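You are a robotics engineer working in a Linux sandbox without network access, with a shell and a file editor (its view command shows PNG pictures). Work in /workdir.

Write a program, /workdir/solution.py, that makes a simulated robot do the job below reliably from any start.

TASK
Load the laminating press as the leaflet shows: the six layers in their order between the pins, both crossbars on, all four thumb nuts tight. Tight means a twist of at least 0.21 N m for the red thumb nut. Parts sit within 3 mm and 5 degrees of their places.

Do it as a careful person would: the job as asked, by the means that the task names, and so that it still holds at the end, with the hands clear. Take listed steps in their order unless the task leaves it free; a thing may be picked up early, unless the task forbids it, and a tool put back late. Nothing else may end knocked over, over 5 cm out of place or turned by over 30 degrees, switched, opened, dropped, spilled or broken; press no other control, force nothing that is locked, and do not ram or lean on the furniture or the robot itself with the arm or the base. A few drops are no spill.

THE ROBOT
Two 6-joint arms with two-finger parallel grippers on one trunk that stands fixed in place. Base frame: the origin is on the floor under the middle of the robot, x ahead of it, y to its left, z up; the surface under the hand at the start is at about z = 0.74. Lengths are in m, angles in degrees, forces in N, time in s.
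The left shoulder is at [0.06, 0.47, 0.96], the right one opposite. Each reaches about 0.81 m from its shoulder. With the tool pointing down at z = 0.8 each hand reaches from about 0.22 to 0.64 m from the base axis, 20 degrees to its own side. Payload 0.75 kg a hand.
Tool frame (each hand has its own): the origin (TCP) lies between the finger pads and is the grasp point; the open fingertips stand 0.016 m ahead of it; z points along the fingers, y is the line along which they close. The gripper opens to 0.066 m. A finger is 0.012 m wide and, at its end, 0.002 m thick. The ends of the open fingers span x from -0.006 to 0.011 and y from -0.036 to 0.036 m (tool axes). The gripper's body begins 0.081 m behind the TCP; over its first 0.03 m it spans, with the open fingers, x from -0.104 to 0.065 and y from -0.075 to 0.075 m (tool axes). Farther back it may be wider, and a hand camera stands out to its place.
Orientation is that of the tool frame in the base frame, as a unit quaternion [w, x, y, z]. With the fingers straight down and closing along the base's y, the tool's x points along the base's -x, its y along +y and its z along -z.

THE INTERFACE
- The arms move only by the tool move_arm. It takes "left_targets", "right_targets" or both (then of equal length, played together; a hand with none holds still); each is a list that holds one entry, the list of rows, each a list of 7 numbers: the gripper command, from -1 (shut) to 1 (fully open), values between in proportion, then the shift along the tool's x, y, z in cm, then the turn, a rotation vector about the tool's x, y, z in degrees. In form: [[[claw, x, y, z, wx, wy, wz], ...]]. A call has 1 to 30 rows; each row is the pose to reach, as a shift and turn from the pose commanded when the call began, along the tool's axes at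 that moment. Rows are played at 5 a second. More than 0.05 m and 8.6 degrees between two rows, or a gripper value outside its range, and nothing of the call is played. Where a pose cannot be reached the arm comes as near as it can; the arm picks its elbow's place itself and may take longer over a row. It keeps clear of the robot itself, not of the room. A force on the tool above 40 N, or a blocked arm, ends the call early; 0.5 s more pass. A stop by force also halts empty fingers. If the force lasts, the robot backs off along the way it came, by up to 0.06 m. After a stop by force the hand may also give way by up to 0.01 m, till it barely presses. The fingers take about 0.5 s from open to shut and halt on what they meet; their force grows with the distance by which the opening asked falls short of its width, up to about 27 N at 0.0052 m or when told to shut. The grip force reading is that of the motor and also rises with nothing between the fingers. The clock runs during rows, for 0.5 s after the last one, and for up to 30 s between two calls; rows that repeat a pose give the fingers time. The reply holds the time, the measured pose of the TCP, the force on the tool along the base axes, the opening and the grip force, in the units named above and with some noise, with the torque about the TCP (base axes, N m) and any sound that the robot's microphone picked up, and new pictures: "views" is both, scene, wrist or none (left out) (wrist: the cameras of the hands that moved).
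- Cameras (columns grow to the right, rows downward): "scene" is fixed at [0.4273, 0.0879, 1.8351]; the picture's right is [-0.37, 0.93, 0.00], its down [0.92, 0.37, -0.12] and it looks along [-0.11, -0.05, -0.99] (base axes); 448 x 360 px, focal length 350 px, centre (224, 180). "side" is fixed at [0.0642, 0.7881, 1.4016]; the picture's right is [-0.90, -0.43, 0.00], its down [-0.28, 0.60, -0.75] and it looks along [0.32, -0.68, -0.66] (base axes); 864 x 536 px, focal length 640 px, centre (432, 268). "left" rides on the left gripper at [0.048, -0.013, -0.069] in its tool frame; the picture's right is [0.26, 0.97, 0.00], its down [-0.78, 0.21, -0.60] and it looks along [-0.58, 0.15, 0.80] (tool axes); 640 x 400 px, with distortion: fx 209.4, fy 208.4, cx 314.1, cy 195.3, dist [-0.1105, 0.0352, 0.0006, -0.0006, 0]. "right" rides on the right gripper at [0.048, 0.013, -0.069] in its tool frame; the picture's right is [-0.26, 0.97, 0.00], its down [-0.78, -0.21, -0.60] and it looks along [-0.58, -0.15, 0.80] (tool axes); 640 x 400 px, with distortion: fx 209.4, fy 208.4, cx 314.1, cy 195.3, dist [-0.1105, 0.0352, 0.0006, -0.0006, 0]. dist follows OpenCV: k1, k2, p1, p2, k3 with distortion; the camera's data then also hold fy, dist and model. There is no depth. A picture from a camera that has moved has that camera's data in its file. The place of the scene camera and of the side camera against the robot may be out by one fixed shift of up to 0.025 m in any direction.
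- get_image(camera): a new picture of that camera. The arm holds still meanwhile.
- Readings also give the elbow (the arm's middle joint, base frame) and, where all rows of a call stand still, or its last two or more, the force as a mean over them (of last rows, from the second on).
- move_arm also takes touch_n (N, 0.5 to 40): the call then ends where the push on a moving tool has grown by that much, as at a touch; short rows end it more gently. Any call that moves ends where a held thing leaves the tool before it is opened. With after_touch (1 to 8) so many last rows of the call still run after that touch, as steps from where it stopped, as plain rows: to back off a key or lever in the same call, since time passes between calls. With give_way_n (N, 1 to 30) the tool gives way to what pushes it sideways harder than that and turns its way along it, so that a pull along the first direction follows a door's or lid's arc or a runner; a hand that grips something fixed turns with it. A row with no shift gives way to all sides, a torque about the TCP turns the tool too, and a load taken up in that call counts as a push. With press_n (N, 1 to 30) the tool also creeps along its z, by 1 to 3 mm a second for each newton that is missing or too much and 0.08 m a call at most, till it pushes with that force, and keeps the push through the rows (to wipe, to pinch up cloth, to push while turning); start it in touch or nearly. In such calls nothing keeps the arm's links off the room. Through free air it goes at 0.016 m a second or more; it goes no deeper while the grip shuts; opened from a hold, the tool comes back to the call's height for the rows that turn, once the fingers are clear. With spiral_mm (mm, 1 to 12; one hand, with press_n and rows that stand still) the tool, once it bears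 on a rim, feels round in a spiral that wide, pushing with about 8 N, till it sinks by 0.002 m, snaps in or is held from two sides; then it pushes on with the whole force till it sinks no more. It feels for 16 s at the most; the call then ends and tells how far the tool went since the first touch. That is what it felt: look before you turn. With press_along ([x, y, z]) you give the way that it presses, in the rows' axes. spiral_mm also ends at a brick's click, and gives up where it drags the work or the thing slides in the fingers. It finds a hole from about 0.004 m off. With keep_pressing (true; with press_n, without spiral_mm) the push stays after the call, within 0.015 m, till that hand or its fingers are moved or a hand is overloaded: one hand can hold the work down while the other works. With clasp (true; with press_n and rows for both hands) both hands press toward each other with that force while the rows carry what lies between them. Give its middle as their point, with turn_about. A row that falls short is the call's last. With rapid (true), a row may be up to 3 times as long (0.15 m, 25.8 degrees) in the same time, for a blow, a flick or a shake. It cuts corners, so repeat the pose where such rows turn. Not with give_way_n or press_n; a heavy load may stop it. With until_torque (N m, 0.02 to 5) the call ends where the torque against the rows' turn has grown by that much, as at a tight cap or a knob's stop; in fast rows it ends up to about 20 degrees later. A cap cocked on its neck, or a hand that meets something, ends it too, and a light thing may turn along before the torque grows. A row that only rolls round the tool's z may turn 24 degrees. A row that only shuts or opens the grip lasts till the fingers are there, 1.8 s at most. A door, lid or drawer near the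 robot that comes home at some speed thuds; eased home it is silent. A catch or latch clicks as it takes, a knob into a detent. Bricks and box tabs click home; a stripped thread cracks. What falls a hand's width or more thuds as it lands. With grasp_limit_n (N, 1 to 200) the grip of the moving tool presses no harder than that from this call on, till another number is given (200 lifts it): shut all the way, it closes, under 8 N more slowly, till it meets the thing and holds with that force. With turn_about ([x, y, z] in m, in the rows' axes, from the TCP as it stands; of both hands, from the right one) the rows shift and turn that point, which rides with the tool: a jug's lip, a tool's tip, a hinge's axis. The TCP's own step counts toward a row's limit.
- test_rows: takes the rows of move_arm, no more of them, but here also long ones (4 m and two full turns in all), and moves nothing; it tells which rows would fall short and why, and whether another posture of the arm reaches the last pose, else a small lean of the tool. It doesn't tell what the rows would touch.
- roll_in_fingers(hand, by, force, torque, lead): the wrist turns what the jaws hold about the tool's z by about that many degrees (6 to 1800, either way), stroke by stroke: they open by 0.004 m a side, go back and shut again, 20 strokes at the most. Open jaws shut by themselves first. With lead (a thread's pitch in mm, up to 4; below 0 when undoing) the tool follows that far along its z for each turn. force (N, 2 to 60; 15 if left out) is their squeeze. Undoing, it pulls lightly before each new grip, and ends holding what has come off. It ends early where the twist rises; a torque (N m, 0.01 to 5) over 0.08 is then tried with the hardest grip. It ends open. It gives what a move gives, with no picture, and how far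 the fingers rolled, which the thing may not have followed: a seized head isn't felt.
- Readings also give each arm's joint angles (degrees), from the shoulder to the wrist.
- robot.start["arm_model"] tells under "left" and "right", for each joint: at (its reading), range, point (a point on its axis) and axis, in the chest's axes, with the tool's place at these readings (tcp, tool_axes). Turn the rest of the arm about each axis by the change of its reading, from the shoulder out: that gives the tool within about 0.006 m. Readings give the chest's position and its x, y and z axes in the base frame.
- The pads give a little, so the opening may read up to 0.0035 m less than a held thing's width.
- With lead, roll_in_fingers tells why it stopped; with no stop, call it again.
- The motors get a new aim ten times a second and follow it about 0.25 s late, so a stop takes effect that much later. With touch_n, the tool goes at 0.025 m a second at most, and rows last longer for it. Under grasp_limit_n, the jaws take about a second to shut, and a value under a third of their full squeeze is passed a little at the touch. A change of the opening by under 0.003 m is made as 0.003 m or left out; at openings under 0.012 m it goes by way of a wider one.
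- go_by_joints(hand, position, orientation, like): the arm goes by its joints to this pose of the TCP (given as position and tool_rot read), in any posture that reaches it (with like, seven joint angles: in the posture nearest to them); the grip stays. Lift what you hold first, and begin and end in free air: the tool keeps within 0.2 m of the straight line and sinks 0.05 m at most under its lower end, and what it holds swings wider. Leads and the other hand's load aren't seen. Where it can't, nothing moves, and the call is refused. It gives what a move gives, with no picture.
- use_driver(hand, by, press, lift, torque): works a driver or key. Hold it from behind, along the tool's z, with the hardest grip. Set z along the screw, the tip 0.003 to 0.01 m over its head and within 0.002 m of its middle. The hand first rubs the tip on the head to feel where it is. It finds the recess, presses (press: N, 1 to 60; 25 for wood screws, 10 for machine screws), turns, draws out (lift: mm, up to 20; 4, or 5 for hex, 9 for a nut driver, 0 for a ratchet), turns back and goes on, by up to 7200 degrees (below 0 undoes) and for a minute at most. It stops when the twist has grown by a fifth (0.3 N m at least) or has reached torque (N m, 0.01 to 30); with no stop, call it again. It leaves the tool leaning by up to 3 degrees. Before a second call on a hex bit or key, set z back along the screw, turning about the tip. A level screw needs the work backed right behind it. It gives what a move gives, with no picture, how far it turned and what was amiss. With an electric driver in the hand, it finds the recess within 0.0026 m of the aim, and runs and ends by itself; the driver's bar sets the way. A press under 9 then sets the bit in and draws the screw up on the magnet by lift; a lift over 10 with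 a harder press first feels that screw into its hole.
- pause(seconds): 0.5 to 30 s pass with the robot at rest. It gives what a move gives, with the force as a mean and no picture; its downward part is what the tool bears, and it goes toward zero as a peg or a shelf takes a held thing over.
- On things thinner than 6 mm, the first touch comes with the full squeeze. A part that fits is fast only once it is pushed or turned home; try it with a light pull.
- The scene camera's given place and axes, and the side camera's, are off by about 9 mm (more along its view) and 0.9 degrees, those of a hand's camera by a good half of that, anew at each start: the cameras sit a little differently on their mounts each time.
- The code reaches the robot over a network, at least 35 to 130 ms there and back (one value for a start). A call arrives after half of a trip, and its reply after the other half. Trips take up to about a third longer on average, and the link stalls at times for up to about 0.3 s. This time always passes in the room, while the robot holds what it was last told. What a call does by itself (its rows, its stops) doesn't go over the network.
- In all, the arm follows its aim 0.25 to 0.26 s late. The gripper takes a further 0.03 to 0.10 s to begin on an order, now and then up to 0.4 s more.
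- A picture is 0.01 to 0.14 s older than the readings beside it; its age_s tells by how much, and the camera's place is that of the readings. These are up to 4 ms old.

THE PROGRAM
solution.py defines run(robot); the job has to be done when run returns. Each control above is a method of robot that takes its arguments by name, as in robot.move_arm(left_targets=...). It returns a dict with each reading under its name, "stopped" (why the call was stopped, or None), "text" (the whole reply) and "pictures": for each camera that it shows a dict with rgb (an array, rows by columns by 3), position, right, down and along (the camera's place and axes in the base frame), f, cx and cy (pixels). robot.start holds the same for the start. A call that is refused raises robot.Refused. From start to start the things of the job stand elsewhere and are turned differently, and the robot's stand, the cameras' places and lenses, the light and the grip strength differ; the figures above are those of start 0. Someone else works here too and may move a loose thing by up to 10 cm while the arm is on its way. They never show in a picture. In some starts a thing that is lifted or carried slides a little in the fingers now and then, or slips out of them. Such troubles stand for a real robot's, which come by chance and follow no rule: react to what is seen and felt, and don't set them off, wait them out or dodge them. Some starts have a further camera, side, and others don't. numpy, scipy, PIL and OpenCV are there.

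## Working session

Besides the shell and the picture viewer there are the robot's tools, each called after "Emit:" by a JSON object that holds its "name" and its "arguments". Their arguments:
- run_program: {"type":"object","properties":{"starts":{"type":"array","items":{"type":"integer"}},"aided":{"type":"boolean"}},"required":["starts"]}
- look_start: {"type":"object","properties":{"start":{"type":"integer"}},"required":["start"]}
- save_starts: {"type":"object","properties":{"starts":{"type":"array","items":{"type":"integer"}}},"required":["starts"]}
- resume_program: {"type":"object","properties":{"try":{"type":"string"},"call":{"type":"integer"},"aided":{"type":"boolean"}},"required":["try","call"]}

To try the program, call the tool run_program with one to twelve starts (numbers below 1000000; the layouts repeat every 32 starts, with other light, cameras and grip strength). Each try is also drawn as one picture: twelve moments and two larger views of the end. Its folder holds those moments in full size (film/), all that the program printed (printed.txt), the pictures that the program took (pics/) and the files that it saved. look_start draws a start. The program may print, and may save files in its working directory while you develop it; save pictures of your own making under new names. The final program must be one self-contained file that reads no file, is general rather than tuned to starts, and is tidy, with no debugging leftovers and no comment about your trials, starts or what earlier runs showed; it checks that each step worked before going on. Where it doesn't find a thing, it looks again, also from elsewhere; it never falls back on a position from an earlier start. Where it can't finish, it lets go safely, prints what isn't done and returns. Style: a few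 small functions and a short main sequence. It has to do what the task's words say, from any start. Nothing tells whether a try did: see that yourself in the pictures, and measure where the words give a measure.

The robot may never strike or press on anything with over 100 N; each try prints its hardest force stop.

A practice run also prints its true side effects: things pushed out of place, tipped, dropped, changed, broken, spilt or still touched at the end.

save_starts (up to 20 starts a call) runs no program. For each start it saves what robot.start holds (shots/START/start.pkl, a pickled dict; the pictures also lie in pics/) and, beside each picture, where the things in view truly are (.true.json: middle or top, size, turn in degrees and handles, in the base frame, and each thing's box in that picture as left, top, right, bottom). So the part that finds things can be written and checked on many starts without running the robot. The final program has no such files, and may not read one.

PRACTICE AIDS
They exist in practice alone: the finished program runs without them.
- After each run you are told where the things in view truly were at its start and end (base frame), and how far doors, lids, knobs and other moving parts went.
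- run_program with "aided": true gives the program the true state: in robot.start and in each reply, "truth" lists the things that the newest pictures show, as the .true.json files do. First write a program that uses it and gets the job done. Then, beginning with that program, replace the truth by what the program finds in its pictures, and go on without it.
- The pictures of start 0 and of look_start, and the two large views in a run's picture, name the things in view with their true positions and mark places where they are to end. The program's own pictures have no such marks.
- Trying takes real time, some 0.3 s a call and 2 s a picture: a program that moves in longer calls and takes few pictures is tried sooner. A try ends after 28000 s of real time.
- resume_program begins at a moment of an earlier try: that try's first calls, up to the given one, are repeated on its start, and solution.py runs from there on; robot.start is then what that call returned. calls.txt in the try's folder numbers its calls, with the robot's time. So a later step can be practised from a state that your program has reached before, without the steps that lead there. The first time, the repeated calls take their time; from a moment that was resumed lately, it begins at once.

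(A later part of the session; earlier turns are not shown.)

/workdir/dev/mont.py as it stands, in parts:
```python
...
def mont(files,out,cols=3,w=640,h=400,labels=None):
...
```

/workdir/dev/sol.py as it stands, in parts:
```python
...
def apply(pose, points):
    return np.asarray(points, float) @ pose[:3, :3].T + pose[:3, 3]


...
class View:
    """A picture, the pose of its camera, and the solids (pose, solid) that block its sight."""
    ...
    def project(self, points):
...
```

```bash
cd /workdir && cat runs/006_start0/trace.txt && wc -l src/*.py && cat dev/e1.py
```

```text
5 v0: bed <0.3810 0.0260 0.7705 y9.0 t0.0> 0.07933 <0.3798 0.0278 0.7832 y8.2 t0.2> 0.9326
8 v1: calib right 0.88 [-0.023 0.0232 -0.0031 0.29 -0.44 1.75] 0.9923
10 v2: calib right 0.92 [-0.0005 0.0013 -0.0001 0.0464 -0.0131 -0.0213] 0.9846
12 v3: calib right 0.91 [-0.0012 0.0014 -0.0007 0.34 0.0391 0.0525] 0.9231
14 v4: calib right 0.82 [-0.0008 -0. 0.0013 -0.17 0.26 0.20] 0.9231
16 v5: calib right 0.91 [-0.0002 -0.0001 0.0014 -0.0365 -0.11 0.0644] 0.9231
18 v6: calib right 0.86 [0.0005 0.0009 0.0003 0.17 0.0381 0.0602] 0.9231
18 v6: bias [-0.28 0.15 0.21 -0.54 -0.10 1.48] [0.0297 -0.0149 0.0006] [-0.0001 0.0001 -0.0001 0.13 0.11 0.0865]
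23 v7: calib left 0.86 [-0.0367 0.0316 -0.0059 1.24 2.12 -1.39] 1
25 v8: calib left 0.89 [-0.0007 -0.0002 0.0004 0.15 -0.24 -0.0103] 0.9695
27 v9: calib left 0.84 [0.0014 -0.0004 0.0003 -0.20 -0.0079 -0.15] 0.8855
29 v10: calib left 0.84 [-0.0008 0.0002 -0.001 0.24 0.19 0.0627] 0.8855
31 v11: calib left 0.88 [-0.0003 -0.0001 -0.0001 -0.0006 0.10 -0.0142] 0.8855
33 v12: calib left 0.85 [0.0001 -0.0003 0.0002 0.25 0.25 0.10] 0.8855
33 v12: bias [1.10 0.18 -0.48 -0.91 -1.36 2.77] [0.0319 -0.0126 -0.0013] [0.0002 -0.0003 -0. -0.16 -0.0715 -0.0664]
41 v13: settle 6 [0.44 1.85 2.30 -0.21 -0.016 0.15] [-0.34 0.11 1.04 0.19 -0.20 -0.0501] seen [-0.079 -0.0972 0.0331 0.18 0.0865 -0.17] 0.8366
44 v14: settle 1 [1.28 1.33 0.38 -0.19 0.16 0.0934] [-0.077 -0.10 0.30 0.17 -0.28 0.18] seen [-0.0314 -0.19 0.12 0.12 0.0586 -0.11] 0.8518
53 v15: settle 7 [-0.92 -1.73 -1.42 0.37 0.0303 -0.0537] [0.32 0.12 -0.76 0.14 0.70 -0.0898] seen [-0.12 -0.22 -0.0056 -0.0146 0.0813 -0.11] 0.8257
56 v16: settle 1 [0.21 -0.39 0.92 0.0313 0.20 -0.0093] [-0.14 -0.11 1.01 0.0171 0.0886 0.10] seen [0.0472 -0.44 0.18 0.0991 0.0908 -0.16] 0.8271
61 v17: settle 3 [0.54 -0.36 1.05 -0.32 0.12 0.14] [0.31 0.16 1.11 -0.27 0.0851 0.0021] seen [0.0216 -0.27 0.0452 0.10 0.076 -0.13] 0.8372
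67 v18: settle 4 [1.61 -0.30 -0.14 0.0256 -0.0153 -0.14] [0.33 -0.15 -0.33 -0.0211 -0.42 -0.0329] seen [-0.05 0.11 -0.0217 0.14 0.0174 -0.15] 0.8183
77 v19: settle 8 [0.22 -1.23 0.98 0.34 0.23 0.0929] [-0.16 -0.50 1.07 0.13 0.13 0.23] seen [-0.0148 0.12 -0.0859 0.23 0.0767 -0.0757] 0.8251
84 v20: settle 5 [-0.37 0.49 0.20 -0.0675 0.0122 -0.0793] [-0.18 -0.27 0.21 0.18 0.10 -0.14] seen [0.0448 -0.26 0.26 0.12 0.16 -0.0332] 0.832
94 v21: settle 8 [0.61 0.68 0.19 0.0163 -0.14 0.047] [0.88 0.22 0.19 0.14 -0.0895 0.33] seen [-0.17 -0.17 -0.0162 0.11 0.11 -0.0795] 0.8449
104 v22: settle 8 [-1.40 -1.28 0.55 -0.044 0.0005 0.0492] [0.51 0.41 -0.54 -0.62 0.60 0.0735] seen [-0.16 -0.23 -0.13 0.12 0.0779 -0.19] 0.8338
104 v22: [[-0.1552 -0.5905 -0.7814 -0.3221 -0.208   0.0286]
 [ 0.1064  1.951   0.5334  0.0271  0.5961  0.0259]]
105 v22: [21.26 20.10 91.50 -14.88 103.18 62.04]
109 v23: [21.26 20.10 91.50 -14.88 103.18 -27.96]
111 v24: [21.26 20.10 91.50 -14.88 103.18 -117.96]
116 v25: [21.26 20.10 91.50 -14.88 103.18 152.04]
121 v26: cpu 14.74
   73 src/dbg.py
  171 src/p1_geometry.py
  145 src/p2_vision.py
  230 src/p3_arm.py
  619 total
def survey_bed(robot):
    p = robot.get_image(camera='scene')['pictures']['scene']
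    v = View(p, camera_pose(p)); v.balance((0.45, 0))
    bed = press_bed()
    g, sc = v.search(bed, np.array([0.42, 0]), (0.2, 0.3), BED_TOP, 0.003)
    pose, share = v.fit(bed, g, (.02, .02, .02, .5, .5, 5), reaches=(4, 3, 2, 2))
    note('bed', g, sc, pose, share)
    bed.pose = level(pose, BED_TOP)
    return bed

def run(robot):
    L, R = Arm(robot, 'left'), Arm(robot, 'right')
    park(L); park(R)
    bed = survey_bed(robot)
    calibrate(R, bed); park(R)
    calibrate(L, bed)
    rng = np.random.default_rng(0)
    for i in range(10):
        g = bed.pose @ shift(*rng.normal(size=2) * .01, .125 + rng.uniform(0, .02)) @ turn(z=rng.normal() * 5) @ DOWN
        L.move(g); n = len(LOG); e0 = gap(g, L.pose)
        L.settle(g); n = len(LOG) - n
        v = L.look(); seen, share = v.fit(bed, bed.pose, (.005, .005, .002, .4, .4, 1), reaches=(4, 3, 2, 2))
        note('settle', n, e0 * np.repeat([1000, 1], 3), gap(g, L.pose) * np.repeat([1000, 1], 3), 'seen', gap(bed.pose, seen) * np.repeat([1000, 1], 3), share)
    note(L.lag)
    side = robot.start['pictures']['side']; p = np.array([0.42, 0.38, 0.95])
    ray = p + (0, 0, .05) - side['position']; ray /= norm(ray)
    z = np.array([0, 0, -1.]); z -= ray * (ray @ z); z /= norm(z)
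    G = shift(*p); G[:3, :3] = np.c_[-ray, np.cross(z, -ray), z]
    L.grip(0.05)
    for a in (-90, 0, 90, 180):
        g = G @ turn(z=a); note(L.joints_for(g))
        L.move(g); L.settle(g, .001)
        q = robot.get_image(camera='side')['pictures']['side']; v = View(q, camera_pose(q)); v.rec['tool'] = L.pose; v.rec['bed'] = bed.pose
```

```bash
cd /workdir && cat src/p1_geometry.py src/p2_vision.py
```

```text
"""Loads the laminating press: six layers, two crossbars, four thumb nuts.

The scene camera tells roughly where things are. Each hand's camera is calibrated on its own
fingers and on the press bed, and then measures parts by fitting their edges. Lengths are in
metres and angles in degrees. A pose is a 4 x 4 matrix; a thing's origin is the middle of its top
face, with x along its length.
"""
import itertools

import cv2
import numpy as np
from numpy.linalg import inv, norm
from scipy.optimize import least_squares
from scipy.spatial import ConvexHull
from scipy.spatial.transform import Rotation


class Trouble(Exception):
    """A step did not work."""


# ---------------------------------------------------------------- poses and solids

def shift(x=0.0, y=0.0, z=0.0):
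    pose = np.eye(4)
    pose[:3, 3] = x, y, z
    return pose


def turn(x=0.0, y=0.0, z=0.0):
    pose = np.eye(4)
    pose[:3, :3] = cv2.Rodrigues(np.radians([x, y, z]))[0]
    return pose


def turn_of(pose):
    return Rotation.from_matrix(pose[:3, :3]).as_rotvec(degrees=True)


def yaw_of(pose):
    return np.degrees(np.arctan2(pose[1, 0], pose[0, 0]))


def tilt_of(pose):
    return np.degrees(np.arccos(min(1.0, abs(pose[2, 2]))))


def level(pose, z):
    return shift(pose[0, 3], pose[1, 3], z) @ turn(z=yaw_of(pose))


def nudge(pose, step):
    """The pose after a shift and a turn (six numbers) along its own axes."""
    return pose @ shift(*step[:3]) @ turn(*step[3:])


def gap(pose, other):
    """The nudge that leads from one pose to the other."""
    between = inv(pose) @ other
    return np.r_[between[:3, 3], turn_of(between)]


def apply(pose, points):
    return np.asarray(points, float) @ pose[:3, :3].T + pose[:3, 3]


def wrap(angle, period=360):
    return (angle + period / 2) % period - period / 2


class Solid:
    """A convex piece: its planes, and points spaced along its edges."""

    def __init__(self, corners, spacing=0.002):
        self.corners = corners = np.asarray(corners, float)
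        hull = ConvexHull(corners)
        normals = hull.equations[:, :3]
        self.planes = np.unique(hull.equations.round(7), axis=0)
        rows = []
        for face, neighbours in enumerate(hull.neighbors):
            for k, other in enumerate(neighbours):
                if other > face and normals[face] @ normals[other] < 0.999:
                    a, b = corners[np.delete(hull.simplices[face], k)]
                    n = max(1, int(norm(b - a) / spacing))
                    rows += [(a + (b - a) * (i + 0.5) / n, (b - a) / n, normals[face], normals[other])
                             for i in range(n)]
        self.edges = np.array(rows).transpose(1, 0, 2)

    def outline(self, eye):
        """Points and directions of the silhouette and of the sharp edges that face the eye."""
        points, steps, first, second = self.edges
        a, b = ((eye - points) * first).sum(1), ((eye - points) * second).sum(1)
        seen = (a * b < 0) | ((np.minimum(a, b) > 0) & ((first * second).sum(1) < 0.3))
        return np.stack([points[seen], steps[seen]])

    def hides(self, eye, points, grown=-1e-4):
        a = self.planes[:, :3] @ eye + self.planes[:, 3] - grown
        b = points @ self.planes[:, :3].T + self.planes[:, 3] - grown
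        crossing = a / (a - b + 1e-15)
        entry, leaving = np.where(a > 0, crossing, 0).max(-1), np.where(b > 0, crossing, 1).min(-1)
        return ~((a > 0) & (b > 0)).any(-1) & (entry < leaving)

    def distance(self, points):
        return (points @ self.planes[:, :3].T + self.planes[:, 3]).max(-1)


def slab(length, width, thickness):
    return Solid(list(itertools.product((-length / 2, length / 2), (-width / 2, width / 2), (-thickness, 0))))


def post(x, y, *rings):
    """A round upright piece, given as rings of (height, radius)."""
    angles = np.radians(np.arange(0, 360, 12))
    return Solid([(x + r * np.cos(a), y + r * np.sin(a), z) for z, r in rings for a in angles])


# ---------------------------------------------------------------- the things of the job

TABLE = 0.74
BED_TOP = TABLE + 0.0305
STUD_TOP, PIN_TOP, POST_RADIUS = 0.089, 0.040, 0.004
STUDS = [(x, y) for x in (-0.055, 0.055) for y in (-0.05, 0.05)]
PINS = [(side * x, y) for side in (-1, 1) for x, y in ((0.083, -0.0296), (0.1046, 0), (0.083, 0.0296))]

# Brightness, redness and blueness against the table's (as logarithms), and how much they vary.
COLOURS = {
    "table": ((-0.04, 0.0, 0.0), (0.13, 0.03, 0.035)),
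    "floor": ((-0.15, 0.06, -0.19), (0.17, 0.035, 0.07)),
    "robot": ((-1.05, 0.02, 0.0), (0.25, 0.05, 0.06)),
    "black": ((-0.48, 0.05, -0.035), (0.15, 0.03, 0.035)),
    "white": ((0.38, 0.0, 0.0), (0.09, 0.035, 0.05)),
    "green": ((-0.10, -0.19, -0.21), (0.20, 0.06, 0.06)),
    "plywood": ((0.25, 0.11, -0.23), (0.11, 0.035, 0.05)),
    "tan": ((0.05, 0.22, -0.41), (0.17, 0.04, 0.07)),
    "brown": ((-0.50, 0.28, -0.22), (0.20, 0.07, 0.07)),
    "red": ((-0.60, 0.85, -0.10), (0.30, 0.20, 0.12)),
}


def bed_solids():
    solids, r = [slab(0.2694, 0.1494, 0.0265)], POST_RADIUS
    for x, y in STUDS:
        solids += [post(x, y, (0.001, 0.009), (0.00105, 0.009)), post(x, y, (0, r), (0.055, r)),
                   post(x, y, (0.055, r), (STUD_TOP - 0.001, r), (STUD_TOP, r - 0.001))]
    return solids + [post(x, y, (0, r), (PIN_TOP - 0.002, r), (PIN_TOP, r - 0.002)) for x, y in PINS]


class Thing:
    def __init__(self, name, colour, size, solids=None, holes=()):
        self.name, self.colour, self.size = name, colour, np.array(size)
        self.solids = (solids or [slab(*size)]) + [post(x, 0, (0, r), (5e-5, r)) for x, r in holes]
        self.round = size[0] == size[1]
        self.pose = None


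def layer(name, colour, thickness):
    return Thing(name, colour, (0.2, 0.05, thickness))


def crossbar():
    return Thing("crossbar", "tan", (0.136, 0.028, 0.018), holes=[(-0.05, 0.0045), (0.05, 0.0045)])


def thumb_nut():
    return Thing("thumb nut", "red", (0.032, 0.032, 0.018), [post(0, 0, (-0.018, 0.016), (0, 0.016))], [(0, 0.004)])


def press_bed():
    return Thing("press bed", "brown", (0.27, 0.15, BED_TOP - TABLE), bed_solids())


# ---------------------------------------------------------------- seeing

def sample(image, pixels):
    flat = np.asarray(pixels, np.float32).reshape(len(pixels), -1, 2)
    values = cv2.remap(image, flat, None, cv2.INTER_CUBIC, borderMode=cv2.BORDER_REPLICATE)
    return values.reshape(*pixels.shape[:-1], 3)


def floor_grid(centre, half, z, cell):
    xs, ys = (np.arange(c - h, c + h, cell) for c, h in zip(centre, half))
    return np.stack(np.meshgrid(xs, ys, [z], indexing="ij"), -1)[:, :, 0]


def footprint(thing, yaw, cell, margin=0.0):
    """The thing's outline, turned and grown, as a mask on a floor grid."""
    n = int((norm(thing.size[:2] / 2 + margin) + 0.012) / cell)
    x, y = np.mgrid[-n:n + 1, -n:n + 1] * cell
    c, s = np.cos(np.radians(yaw)), np.sin(np.radians(yaw))
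    if thing.round:
        return np.hypot(x, y) - thing.size[0] / 2 - margin
    return np.maximum(abs(c * x + s * y) - thing.size[0] / 2, abs(c * y - s * x) - thing.size[1] / 2) - margin


def correlate(image, mask, border=cv2.BORDER_CONSTANT):
    return cv2.filter2D(np.float32(image), -1, np.float32(mask), borderType=border)


class View:
    """A picture, the pose of its camera, and the solids (pose, solid) that block its sight."""

    def __init__(self, picture, pose, table_colour=0.0, blinds=()):
        self.picture, self.pose, self.table_colour, self.blinds = picture, pose, table_colour, list(blinds)
        self.rgb = cv2.GaussianBlur(np.float32(picture["rgb"]), (0, 0), 0.5)
        self.contrast = self.rgb @ np.float32([[0.33, 0.34, 0.33], [1, -1, 0], [0.4, 0.4, -0.8]]).T

    def project(self, points):
        lens, local = self.picture, apply(inv(self.pose), points)
        x, y = np.moveaxis(local[..., :2] / np.maximum(local[..., 2:], 1e-3), -1, 0)
        k1, k2, p1, p2, k3 = lens.get("dist", np.zeros(5))
        r2 = x * x + y * y
        radial = 1 + r2 * (k1 + r2 * (k2 + r2 * k3))
        u = x * radial + 2 * p1 * x * y + p2 * (r2 + 2 * x * x)
        v = y * radial + 2 * p2 * x * y + p1 * (r2 + 2 * y * y)
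        return np.stack([lens["f"] * u + lens["cx"], lens.get("fy", lens["f"]) * v + lens["cy"]], -1)

    def sees(self, points, others=()):
        """Which of the points lie in the picture, with neither a blind nor another thing before them."""
        pixels = self.project(points)
        seen = (pixels > 2).all(-1) & (pixels < np.array(self.rgb.shape[1::-1]) - 3).all(-1)
        for pose, solid in self.blinds + [(other.pose, other.solids[0]) for other in others]:
            back = inv(pose)
            seen[seen] = ~solid.hides(apply(back, self.pose[:3, 3]), apply(back, points[seen]), 0.001)
        return seen

    def colours(self, points):
        red, green, blue = np.moveaxis(np.log(np.maximum(sample(self.rgb, self.project(points)), 4)), -1, 0)
        return np.stack([green, red - green, blue - green], -1) - self.table_colour

    def materials(self, points):
        """For each material, how likely it is that the picture shows it at these points."""
        colours = self.colours(points)
        odds = {name: (1 + (((colours - mean) / spread) ** 2).sum(-1) / 6) ** -5
                for name, (mean, spread) in COLOURS.items()}
        total = sum(odds.values()) + 0.002
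        return {name: odd / total for name, odd in odds.items()}

    def balance(self, centre):
        """Takes the commonest greyish colour round a place as that of the table."""
        points = floor_grid(centre, (0.2, 0.35), TABLE, 0.005)
        colours = (self.colours(points) + self.table_colour)[self.sees(points)]
        colours = colours[(abs(colours[:, 1:]) < 0.2).all(1)]
        mode = np.median(colours, 0)
        for _ in range(10):
            mode = np.average(colours, 0, np.exp(-(((colours - mode) / (0.25, 0.05, 0.05)) ** 2).sum(1)))
        self.table_colour = mode

    def search(self, thing, centre, half, z, cell=0.002, covers=(), taken=()):
        """The level pose in an area at which the thing's outline best fits its colour, and a score."""
        points = floor_grid(centre, np.add(half, thing.size[0] / 2 + 0.01), z, cell)
        seen, materials = self.sees(points), self.materials(points)
        own = materials[thing.colour] * seen
        for other in taken:
            own *= ~(abs(apply(inv(other.pose), points)[..., :2]) < other.size[:2] / 2 + 0.003).all(-1)
        foreign = (1 - own - 0.9 * sum(materials[name] for name in covers)) * seen
        allowed = (abs(points[..., :2] - centre[:2]) <= half).all(-1)
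        best = (-np.inf, None)
        for yaw in [0] if thing.round else range(0, 180, 3):
            outline = footprint(thing, yaw, cell)
            inside, rim = outline < 0, (outline > 0.001) & (outline < 0.009)
            score = correlate(own - foreign, inside / inside.sum()) - correlate(own, rim / rim.sum())
            at = np.unravel_index(np.where(allowed, score, -9).argmax(), score.shape)
            if score[at] > best[0]:
                best = score[at], shift(*points[at]) @ turn(z=yaw)
        return best[::-1]

    def edges_near(self, points, steps, reach):
        """For each point of an outline the picture's edge within reach: its pixel, normal and weight."""
        pixels = self.project(points)
        along = self.project(points + steps / 2) - self.project(points - steps / 2)
        length = norm(along, axis=1) + 1e-9
        along /= length[:, None]
        normal = along[:, ::-1] * (1, -1)
        offsets = np.arange(-reach - 1, reach + 1.1, 0.5)
        line = pixels[:, None] + offsets[:, None] * normal[:, None]
        profile = sum(sample(self.contrast, line + side * along[:, None]) for side in (-1, 0, 1)) / 3
        slope, offsets = norm(profile[:, 2:] - profile[:, :-2], axis=2), offsets[2:-2]
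        before, here, after = slope[:, :-2], slope[:, 1:-1], slope[:, 2:]
        merit = np.sqrt(here) * (here >= before) * (here > after) * np.exp(-(offsets / reach) ** 2)
        peak = np.arange(len(points)), merit.argmax(1)
        fine = 0.25 * (before - after)[peak] / ((before - 2 * here + after)[peak] - 1e-9)
        found = pixels + (offsets[peak[1]] + np.clip(fine, -0.25, 0.25))[:, None] * normal
        return found, normal, np.clip((here[peak] - 3) / 8, 0, 1) * (merit[peak] > 0), np.minimum(length / 3, 1)

    def outline(self, thing, pose, others):
        eye = apply(inv(pose), self.pose[:3, 3])
        points, steps = np.concatenate([solid.outline(eye) for solid in thing.solids], 1)
        seen = self.sees(apply(pose, points), others)
        for solid in thing.solids:
            seen[seen] = ~solid.hides(eye, points[seen])
        return points[seen], steps[seen]

    def fit_outline(self, outline, pose, expected, spread, reaches):
        """Draws outline(pose) onto the picture's edges. Gives the pose and the share that lies on edges."""
        prior, small = np.diag(1 / np.square(spread)), np.repeat([1e-6, 1e-3], 3)
        for reach in reaches:
            points, steps = outline(pose)
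            if len(points) < 10:
                return pose, 0.0
            found, normal, strength, length = self.edges_near(apply(pose, points), steps @ pose[:3, :3].T, reach)
            across = lambda at: (self.project(apply(at, points)) * normal).sum(1)
            rates = (np.array([across(nudge(pose, step)) for step in np.diag(small)]) - across(pose)).T / small
            for _ in range(4):
                miss = (found * normal).sum(1) - across(pose)
                weighted = rates.T * (strength * length / (1 + (miss / (0.4 * reach)) ** 2) ** 2 * (2 / reach) ** 2)
                self.certainty = weighted @ rates + prior
                pose = nudge(pose, np.linalg.solve(self.certainty, weighted @ miss + prior @ gap(pose, expected)))
        return pose, np.average((strength > 0.2) & (abs(miss) < 0.9), weights=length)

    def fit(self, thing, expected, spread, others=(), starts=(), reaches=(8, 5, 3, 2, 2)):
        """The thing's pose by its edges, tried from the expected pose and from further starts."""
        fits = [self.fit_outline(lambda at: self.outline(thing, at, others), start, expected, spread, reaches)
                for start in [expected, *starts]]
        return max(fits, key=lambda fit: fit[1])
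```

```bash
cd /workdir && cat src/p3_arm.py src/dbg.py dev/build.py
```

```text
# ---------------------------------------------------------------- the arms

FULL_OPENING, FINGER_END = 0.066, 0.016
DOWN = turn(y=180)
LOWEST = np.array([-170, -100, 26, -100, 12, -170])
HIGHEST = np.array([170, 69, 152, 100, 122, 170])


def finger_edges(opening):
    """Points and directions of the fingers' silhouette in the hand's camera, in the tool frame."""
    lines = [((8.1, 0.1, 16), (-2.0, 0.1, 16), 8), ((8.1, 1.4, 16), (13.1, 17.3, -14), 20),
             ((-2.0, 0.1, 16), (-23.4, 6.1, -44), 40)]
    points = np.vstack([np.linspace(a, b, n + 2)[1:-1] for a, b, n in lines]) / 1000 + (0, opening / 2, 0)
    steps = np.vstack([[np.subtract(b, a) / n] * n for a, b, n in lines]) / 1000
    return np.vstack([points, points * (1, -1, 1)]), np.vstack([steps, steps * (1, -1, 1)])


def finger_blind(side):
    """What a finger hides from the hand's camera."""
    corners = [(8, 0, 16), (-2, 0, 16), (9, 2, 16), (-29, 7.5, -60), (20, 7.5, -60), (15, 3, -14),
               (30, 60, -40), (-29, 60, -40), (30, 60, -60), (-29, 60, -60)]
    return Solid(np.multiply(corners, (0.001, 0.001 * side, 0.001)), spacing=1)


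class Arm:
    """One arm. Poses are true ones: the readings, corrected by what the calibration found."""

    def __init__(self, robot, side):
        self.robot, self.side, self.sign = robot, side, 1 if side == "right" else -1
        model = robot.start["arm_model"][side]
        shoulder, elbow, wrist = np.array(model["point"])[[1, 3, 5]]
        self.shoulder = shoulder + np.round(robot.start["chest position"], 3)
        self.upper, self.forearm, self.hand = norm(elbow - shoulder), norm(wrist - elbow), norm(model["tcp"] - wrist)
        ahead, _, up = apply(turn(z=-self.sign * model["at"][0]), elbow - shoulder)
        self.kink = np.degrees(np.arctan2(ahead, up)) - model["at"][1]
        self.bias, self.base = np.zeros(6), np.eye(4)
        self.lag = np.array([[-0.2, -0.5, -0.8, -0.2, -0.2, -0.3], [0.2, 1.8, 0.6, 0.2, 0.5, 0.3]])
        self.blinds = {side: finger_blind(side) for side in (-1, 1)}
        self.claw, self.table_colour = 1.0, 0.0
        self.read(robot.start)
        self.aim = self.joints.copy()
        self.mount = inv(self.pose) @ camera_pose(robot.start["pictures"][side])

    def forward(self, joints):
        a, b, c, d, e, f = joints * np.array([self.sign, 1, 1, self.sign, 1, self.sign])
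        return (shift(*self.shoulder) @ turn(z=a) @ turn(y=b + self.kink) @ shift(z=self.upper) @ turn(y=c - self.kink)
                @ shift(z=self.forearm) @ turn(z=d) @ turn(y=e) @ turn(z=f) @ shift(z=self.hand))

    def pose_at(self, joints):
        return self.base @ self.forward(joints + self.bias)

    def joints_for(self, pose):
        x, y, z = pose[:3, 3] - self.base[:3, 3] - self.hand * pose[:3, 2] - self.shoulder
        bend = np.arccos(np.clip((x * x + y * y + z * z - self.upper ** 2 - self.forearm ** 2)
                                 / (2 * self.upper * self.forearm), -1, 1))
        rise = np.arctan2(np.hypot(x, y), z) - np.arctan2(np.sin(bend), self.upper / self.forearm + np.cos(bend))
        swing, rise, bend = np.degrees([np.arctan2(y, x), rise, bend])
        w = (turn(z=swing) @ turn(y=rise + bend)).T @ pose
        roll, pitch, twist = np.degrees([np.arctan2(w[1, 2], w[0, 2]), np.arccos(w[2, 2]), np.arctan2(w[2, 1], -w[2, 0])])
        return np.array([self.sign * swing, rise - self.kink, bend + self.kink,
                         self.sign * roll, pitch, self.sign * twist]) - self.bias

    def reaches(self, pose):
        joints = self.joints_for(pose)
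        return bool(((joints > LOWEST) & (joints < HIGHEST)).all())

    def read(self, reply):
        """Takes in a reply. The coarse joint readings are refined by the finer one of the position."""
        self.reply, self.opening = reply, reply[self.side + "_opening"]
        joints = np.delete(np.array(reply[self.side + "_joint angles"], float), 2)
        here = self.forward(joints)[:3, 3]
        rates = np.array([self.forward(joints + step)[:3, 3] - here for step in np.eye(6) * 0.01]).T / 0.01
        miss = reply[self.side + "_position"] - here
        self.joints = joints + rates.T @ np.linalg.solve(rates @ rates.T + np.eye(3) * 2e-5, miss)
        self.pose = self.pose_at(self.joints)

    def play(self, aims, **options):
        """Sends joint aims as rows. Tells whether they all ran."""
        for first in range(0, len(aims), 30):
            part, origin = aims[first:first + 30], self.forward(self.aim)
            rows = [[self.claw, *(gap(origin, self.forward(aim)) * np.repeat([100, 1], 3)).tolist()] for aim in part]
            reply = self.robot.move_arm(**{self.side + "_targets": [rows]}, **options)
            self.read(reply)
            self.aim = part[-1]
            if reply["stopped"] or "out of reach" in reply["text"]:
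                self.aim = self.joints.copy()
                return False
        return True

    def follow(self, path, **options):
        """Goes through joint angles, leading each joint by the amount that it lags in its direction."""
        aims, reached, way = [self.aim], self.joints.copy(), np.zeros(6)
        for joints in path:
            moving = abs(joints - reached) > 0.04
            way[moving], reached[moving] = np.sign(joints - reached)[moving], joints[moving]
            aim = reached - np.where(way == 0, self.lag.mean(0), np.where(way > 0, *self.lag))
            step = gap(self.forward(aims[-1]), self.forward(aim))
            aims += list(np.linspace(aims[-1], aim, 2 + int(max(norm(step[:3]) / 0.045, norm(step[3:]) / 8)))[1:])
        aims = [np.clip(aim, LOWEST - (4, 3, 10, 30, 8, 4), HIGHEST + (4, 0.6, 6, 30, 3, 4)) for aim in aims[1:]]
        done = self.play(aims + aims[-1:], **options)
        return done, np.array([way > 0, way < 0])

    def path_to(self, pose, speed):
        """Joint angles along an arc round the shoulder, eased at both ends."""
        def polar(of):
            x, y, z = of[:3, 3] - self.shoulder
            swing = np.degrees(np.arctan2(y, x))
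            return np.r_[swing, np.hypot(x, y), z, apply(turn(z=-swing), of[:3, 2])]

        first, last = np.r_[polar(self.pose), self.joints[5]], np.r_[polar(pose), self.joints_for(pose)[5]]
        travel = norm(pose[:3, 3] - self.pose[:3, 3]) / (0.2 * speed)
        rows = int(np.ceil(1.5 * max(travel, (abs(last - first)[[0, 6]].sum() + 60 * norm((last - first)[3:6])) / 10)))
        path = []
        for share in (1 - np.cos(np.linspace(0, np.pi, rows + 1)[1:])) / 2:
            swing, radius, height, *axis, twist = first + (last - first) * share
            frame = shift(radius, 0, height)
            frame[:3, 2] = axis / norm(axis)
            path.append(np.r_[self.joints_for(shift(*self.shoulder) @ turn(z=swing) @ frame)[:5], twist])
        return path

    def move(self, pose, speed=0.2, learn=0.0):
        """Moves through free air."""
        done, ways = self.follow(self.path_to(pose, speed))
        if not done:
            raise Trouble(f"the {self.side} arm was stopped on its way")
        self.lag += learn * ways * np.clip(self.joints - self.aim - self.lag, -0.6, 0.6)

    def settle(self, pose, within=0.0004):
        """Corrects until the tool is at the pose; the last bit sideways is made by the wrist alone."""
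        for _ in range(8):
            miss = gap(self.pose, pose)
            offset = pose[:3, 3] - self.pose[:3, 3]
            if norm(offset[:2]) > 0.002 or abs(offset[2]) > 0.0008 + within or norm(miss[3:5]) > 0.8:
                self.move(pose, 0.03, learn=0.7)
            elif norm(offset[:2]) > within or abs(miss[5]) > 500 * within:
                self.trim(pose)
            else:
                return

    def trim(self, pose):
        def place(at):
            return np.r_[at[:2, 3], turn_of(at @ inv(pose))[2]]

        wrist = np.eye(6)[3:]
        rates = np.array([place(self.pose_at(self.joints + step)) - place(self.pose) for step in wrist]).T
        _, ways = self.follow([self.joints + np.linalg.solve(rates, place(pose) - place(self.pose)) @ wrist])
        self.lag += 0.7 * ways * np.clip(self.joints - self.aim - self.lag, -0.6, 0.6)

    def grip(self, opening, force=200):
        self.claw = float(np.clip(2 * opening / FULL_OPENING - 1, -1, 1))
        self.follow([self.joints] * 4, grasp_limit_n=force)

    def look(self):
        reply = self.robot.get_image(camera=self.side)
        blinds = [(self.pose @ shift(y=side * self.opening / 2), solid) for side, solid in self.blinds.items()]
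        return View(reply["pictures"][self.side], self.pose @ self.mount, self.table_colour, blinds)


def camera_pose(picture):
    pose = shift(*picture["position"])
    pose[:3, :3] = Rotation.from_matrix(np.c_[picture["right"], picture["down"], picture["along"]]).as_matrix()
    return pose


def upright(arm, x, y, z, twist=0.0):
    """The tool pointing down at a place, with the arm's last joint at about that angle."""
    swing = np.degrees(np.arctan2(y - arm.shoulder[1], x - arm.shoulder[0]))
    return shift(x, y, z) @ turn(z=swing - arm.sign * twist) @ DOWN


def park(arm):
    """Takes the arm up and out to its side, where it hides nothing."""
    aside = upright(arm, arm.shoulder[0] + 0.03, arm.shoulder[1] - arm.sign * 0.3, TABLE + 0.28)
    if norm(arm.pose[:3, 3] - aside[:3, 3]) > 0.06:
        arm.move(aside)


# ---------------------------------------------------------------- calibration

def find_mount(arm, view):
    """Where the camera sits on the hand, by the fingers in its picture, and how well they fit."""
    edges, spread = finger_edges(arm.opening), np.repeat([0.01, 0.5], 3)
    fits = [view.fit_outline(lambda _: edges, arm.pose @ shift(*start), arm.pose, spread, (12, 8, 5, 3, 2))
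            for start in itertools.product((-0.006, 0, 0.006), repeat=3)]
    tool, share = max(fits, key=lambda fit: fit[1])
    return inv(tool) @ view.pose, share


def solve_errors(arm, bed, sightings):
    """Finds the joint offsets, base shift and camera mount that explain the sightings of the bed."""
    def misses(errors):
        arm.bias, arm.base, arm.mount = errors[:6], shift(*errors[6:9]), nudge(np.eye(4), errors[9:]) @ arm.finger_mount
        return np.concatenate([weight @ gap(seen, inv(arm.pose_at(joints) @ arm.mount) @ bed.pose)
                               for joints, seen, weight in sightings] + [errors / spread])

    spread = np.array([1.5, 0.4, 0.4, 3, 3, 3, 0.03, 0.03, 0.004, 0.0002, 0.0002, 0.0003, 0.2, 0.2, 0.2])
    misses(least_squares(misses, np.zeros(15), x_scale=spread, loss="soft_l1").x)
    arm.pose = arm.pose_at(arm.joints)


def calibrate(arm, bed):
    """Looks at the bed with the wrist turned in several ways and learns the arm's errors from it."""
    toward = bed.pose[:2, 3] - arm.shoulder[:2]
    sightings, mounts = [], []
    for back, height, twist in ((0.06, 0.25, 0), (0.08, 0.19, -50), (0, 0.23, -130), (0.14, 0.18, 0),
                                (0, 0.23, 130), (0.02, 0.18, 60)):
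        x, y = arm.shoulder[:2] + arm.base[:2, 3] + toward / norm(toward) * (min(norm(toward), 0.55) - back)
        arm.move(upright(arm, x, y, TABLE + height, twist))
        view = arm.look()
        if len(mounts) < 3:
            mounts.append(find_mount(arm, view))
            arm.finger_mount = max(mounts, key=lambda mount: mount[1])[0]
        guess = bed.pose
        if not sightings:
            view.balance((x, y))
            arm.table_colour = view.table_colour
            guess, _ = view.search(bed, bed.pose[:2, 3], (0.09, 0.09), BED_TOP, 0.003)
            guess = guess @ turn(z=180 * (guess[:3, 0] @ bed.pose[:3, 0] < 0))
        starts = [nudge(guess, step) for step in np.random.default_rng(0).normal(size=(4, 6)) * np.repeat([0.003, 1.5], 3)]
        seen, share = view.fit(bed, guess, np.repeat([0.02, 4], 3), starts=starts, reaches=(12, 8, 6, 4, 3, 3, 2, 2))
        note('calib', arm.side, round(share, 2), gap(bed.pose, seen), mounts[-1][1])  #DBG
        if share > 0.55:
            doubt = inv(view.certainty) + np.diag(np.repeat([0.0003, 0.12], 3) ** 2)
            sightings.append((arm.joints, inv(view.pose) @ seen, np.linalg.cholesky(inv(doubt)).T))
            solve_errors(arm, bed, sightings)
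    note('bias', arm.bias, arm.base[:3, 3], gap(arm.finger_mount, arm.mount))  #DBG
    if len(sightings) < 3:
        raise Trouble(f"the {arm.side} hand's camera does not make out the press bed")


import pickle, time, traceback
np.set_printoptions(precision=4, suppress=True, linewidth=200)
LOG, TRACE, VIEWS = [], [], []


def note(*a):
    def f(v):
        if isinstance(v, np.ndarray) and v.shape == (4, 4):
            return f"<{v[0,3]:.4f} {v[1,3]:.4f} {v[2,3]:.4f} y{yaw_of(v):.1f} t{tilt_of(v):.1f}>"
        if isinstance(v, (float, np.floating)): return f"{v:.4g}"
        if isinstance(v, np.ndarray) and v.ndim == 1: return '[' + ' '.join(f"{x:.4f}".rstrip('0') if abs(x) < .1 else f"{x:.2f}" for x in v) + ']'
        return str(v)
    TRACE.append(f"{len(LOG)} v{len(VIEWS) - 1}: " + ' '.join(f(v) for v in a))


class Spy:
    def __init__(self, robot):
        self.robot, self.start, self.Refused = robot, robot.start, robot.Refused

    def __getattr__(self, name):
        def call(**kw):
            r = getattr(self.robot, name)(**kw)
            LOG.append((name, kw, {k: v for k, v in r.items() if k != 'pictures'}))
            odd = [l for l in r['text'].split('\n') if not l.startswith(('left_', 'right_', 'time', 'chest')) and 'allow a turn' not in l]
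            if odd and name != 'get_image': note('  TEXT', name, ' | '.join(odd)[:400])
            return r
        return call


_init, _fit = View.__init__, View.fit


def _vinit(self, *a, **k):
    _init(self, *a, **k)
    self.rec = dict(call=len(LOG), picture=self.picture, pose=self.pose, table_colour=self.table_colour,
                    blinds=[p for p, s in self.blinds], fits=[])
    VIEWS.append(self.rec)


def _vfit(self, thing, expected, spread, others=(), *a, **k):
    pose, share = _fit(self, thing, expected, spread, others, *a, **k)
    self.rec['fits'].append(dict(name=thing.name, expected=expected, spread=spread, pose=pose, share=share, cam=self.pose,
                                 others=[(o.name, o.pose) for o in others],
                                 uv=np.float32(self.project(apply(pose, self.outline(thing, pose, others)[0])))))
    return pose, share


View.__init__, View.fit = _vinit, _vfit


def truth(name, near=None):
    for n, kw, r in LOG[::-1]:
        c = [t for t in r.get('truth') or [] if name in t['name']]
        if c:
            if near is not None: c = [min(c, key=lambda t: norm(np.subtract(t['centre'], near[:3, 3])))]
            return [(t['centre'], t['yaw'], t['tilt']) for t in c]


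_run = run


def run(robot):
    t0 = time.process_time()
    try:
        _run(Spy(robot))
    except Exception:
        TRACE.append(traceback.format_exc()); print(traceback.format_exc()[-600:])
    finally:
        note('cpu', time.process_time() - t0)
        open('trace.txt', 'w').write('\n'.join(TRACE) + '\n')
        for v in VIEWS:
            v['picture'] = dict(v['picture']); v['picture']['rgb'] = cv2.imencode('.jpg', np.asarray(v['picture']['rgb']), [cv2.IMWRITE_JPEG_QUALITY, 96, cv2.IMWRITE_JPEG_SAMPLING_FACTOR, cv2.IMWRITE_JPEG_SAMPLING_FACTOR_444])[1]
        pickle.dump(dict(log=LOG, views=VIEWS), open('log.pkl', 'wb'))
import sys,glob,os
os.chdir('/workdir')
final='--final' in sys.argv
parts=sorted(glob.glob('src/p*.py'))+[a for a in sys.argv[1:] if a.endswith('.py')]+([] if final else ['src/dbg.py'])
s=''.join(open(p).read() for p in parts)
if final: s=''.join(l for l in s.splitlines(True) if '#DBG' not in l).rstrip()+'\n'
open('solution.py','w').write(s)
if not final: open('dev/sol.py','w').write(s)
print(len(s.splitlines()),'lines')
```

```bash
cd /workdir && cat dev/mont.py && cat > dev/b1.py <<'E'
import pickle,cv2,numpy as np,sys
sys.path.insert(0,'dev')
from sol import *
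from mont import mont
d=pickle.load(open('runs/006_start0/log.pkl','rb'))
ims=[]
for r in d['views'][-4:]:
    p=dict(r['picture']);p['rgb']=cv2.imdecode(p['rgb'],1)
    v=View(p,r['pose'])
    c=v.project(apply(r['tool'],[0,0,-.09])).astype(int)
    im=np.pad(p['rgb'],((200,200),(200,200),(0,0)))[c[1]:c[1]+400,c[0]:c[0]+400]
    ims.append(im)
mont(ims,'pics/a.png',2,700,700)
E
python3 dev/b1.py
```

```text
import sys
from PIL import Image, ImageDraw
def mont(files,out,cols=3,w=640,h=400,labels=None):
    rows=(len(files)+cols-1)//cols
    W=Image.new('RGB',(w*cols,h*rows))
    for i,f in enumerate(files):
        im=Image.open(f) if isinstance(f,str) else Image.fromarray(f)
        im=im.convert('RGB').resize((w,h),Image.LANCZOS)
        t=labels[i] if labels else (f.split('/')[-1] if isinstance(f,str) else str(i))
        ImageDraw.Draw(im).text((3,3),str(t),fill=(255,255,0))
        W.paste(im,((i%cols)*w,(i//cols)*h))
    W.save(out)
if __name__=='__main__':
    mont(sys.argv[2:],'/workdir/pics/a.png',int(sys.argv[1]))
```

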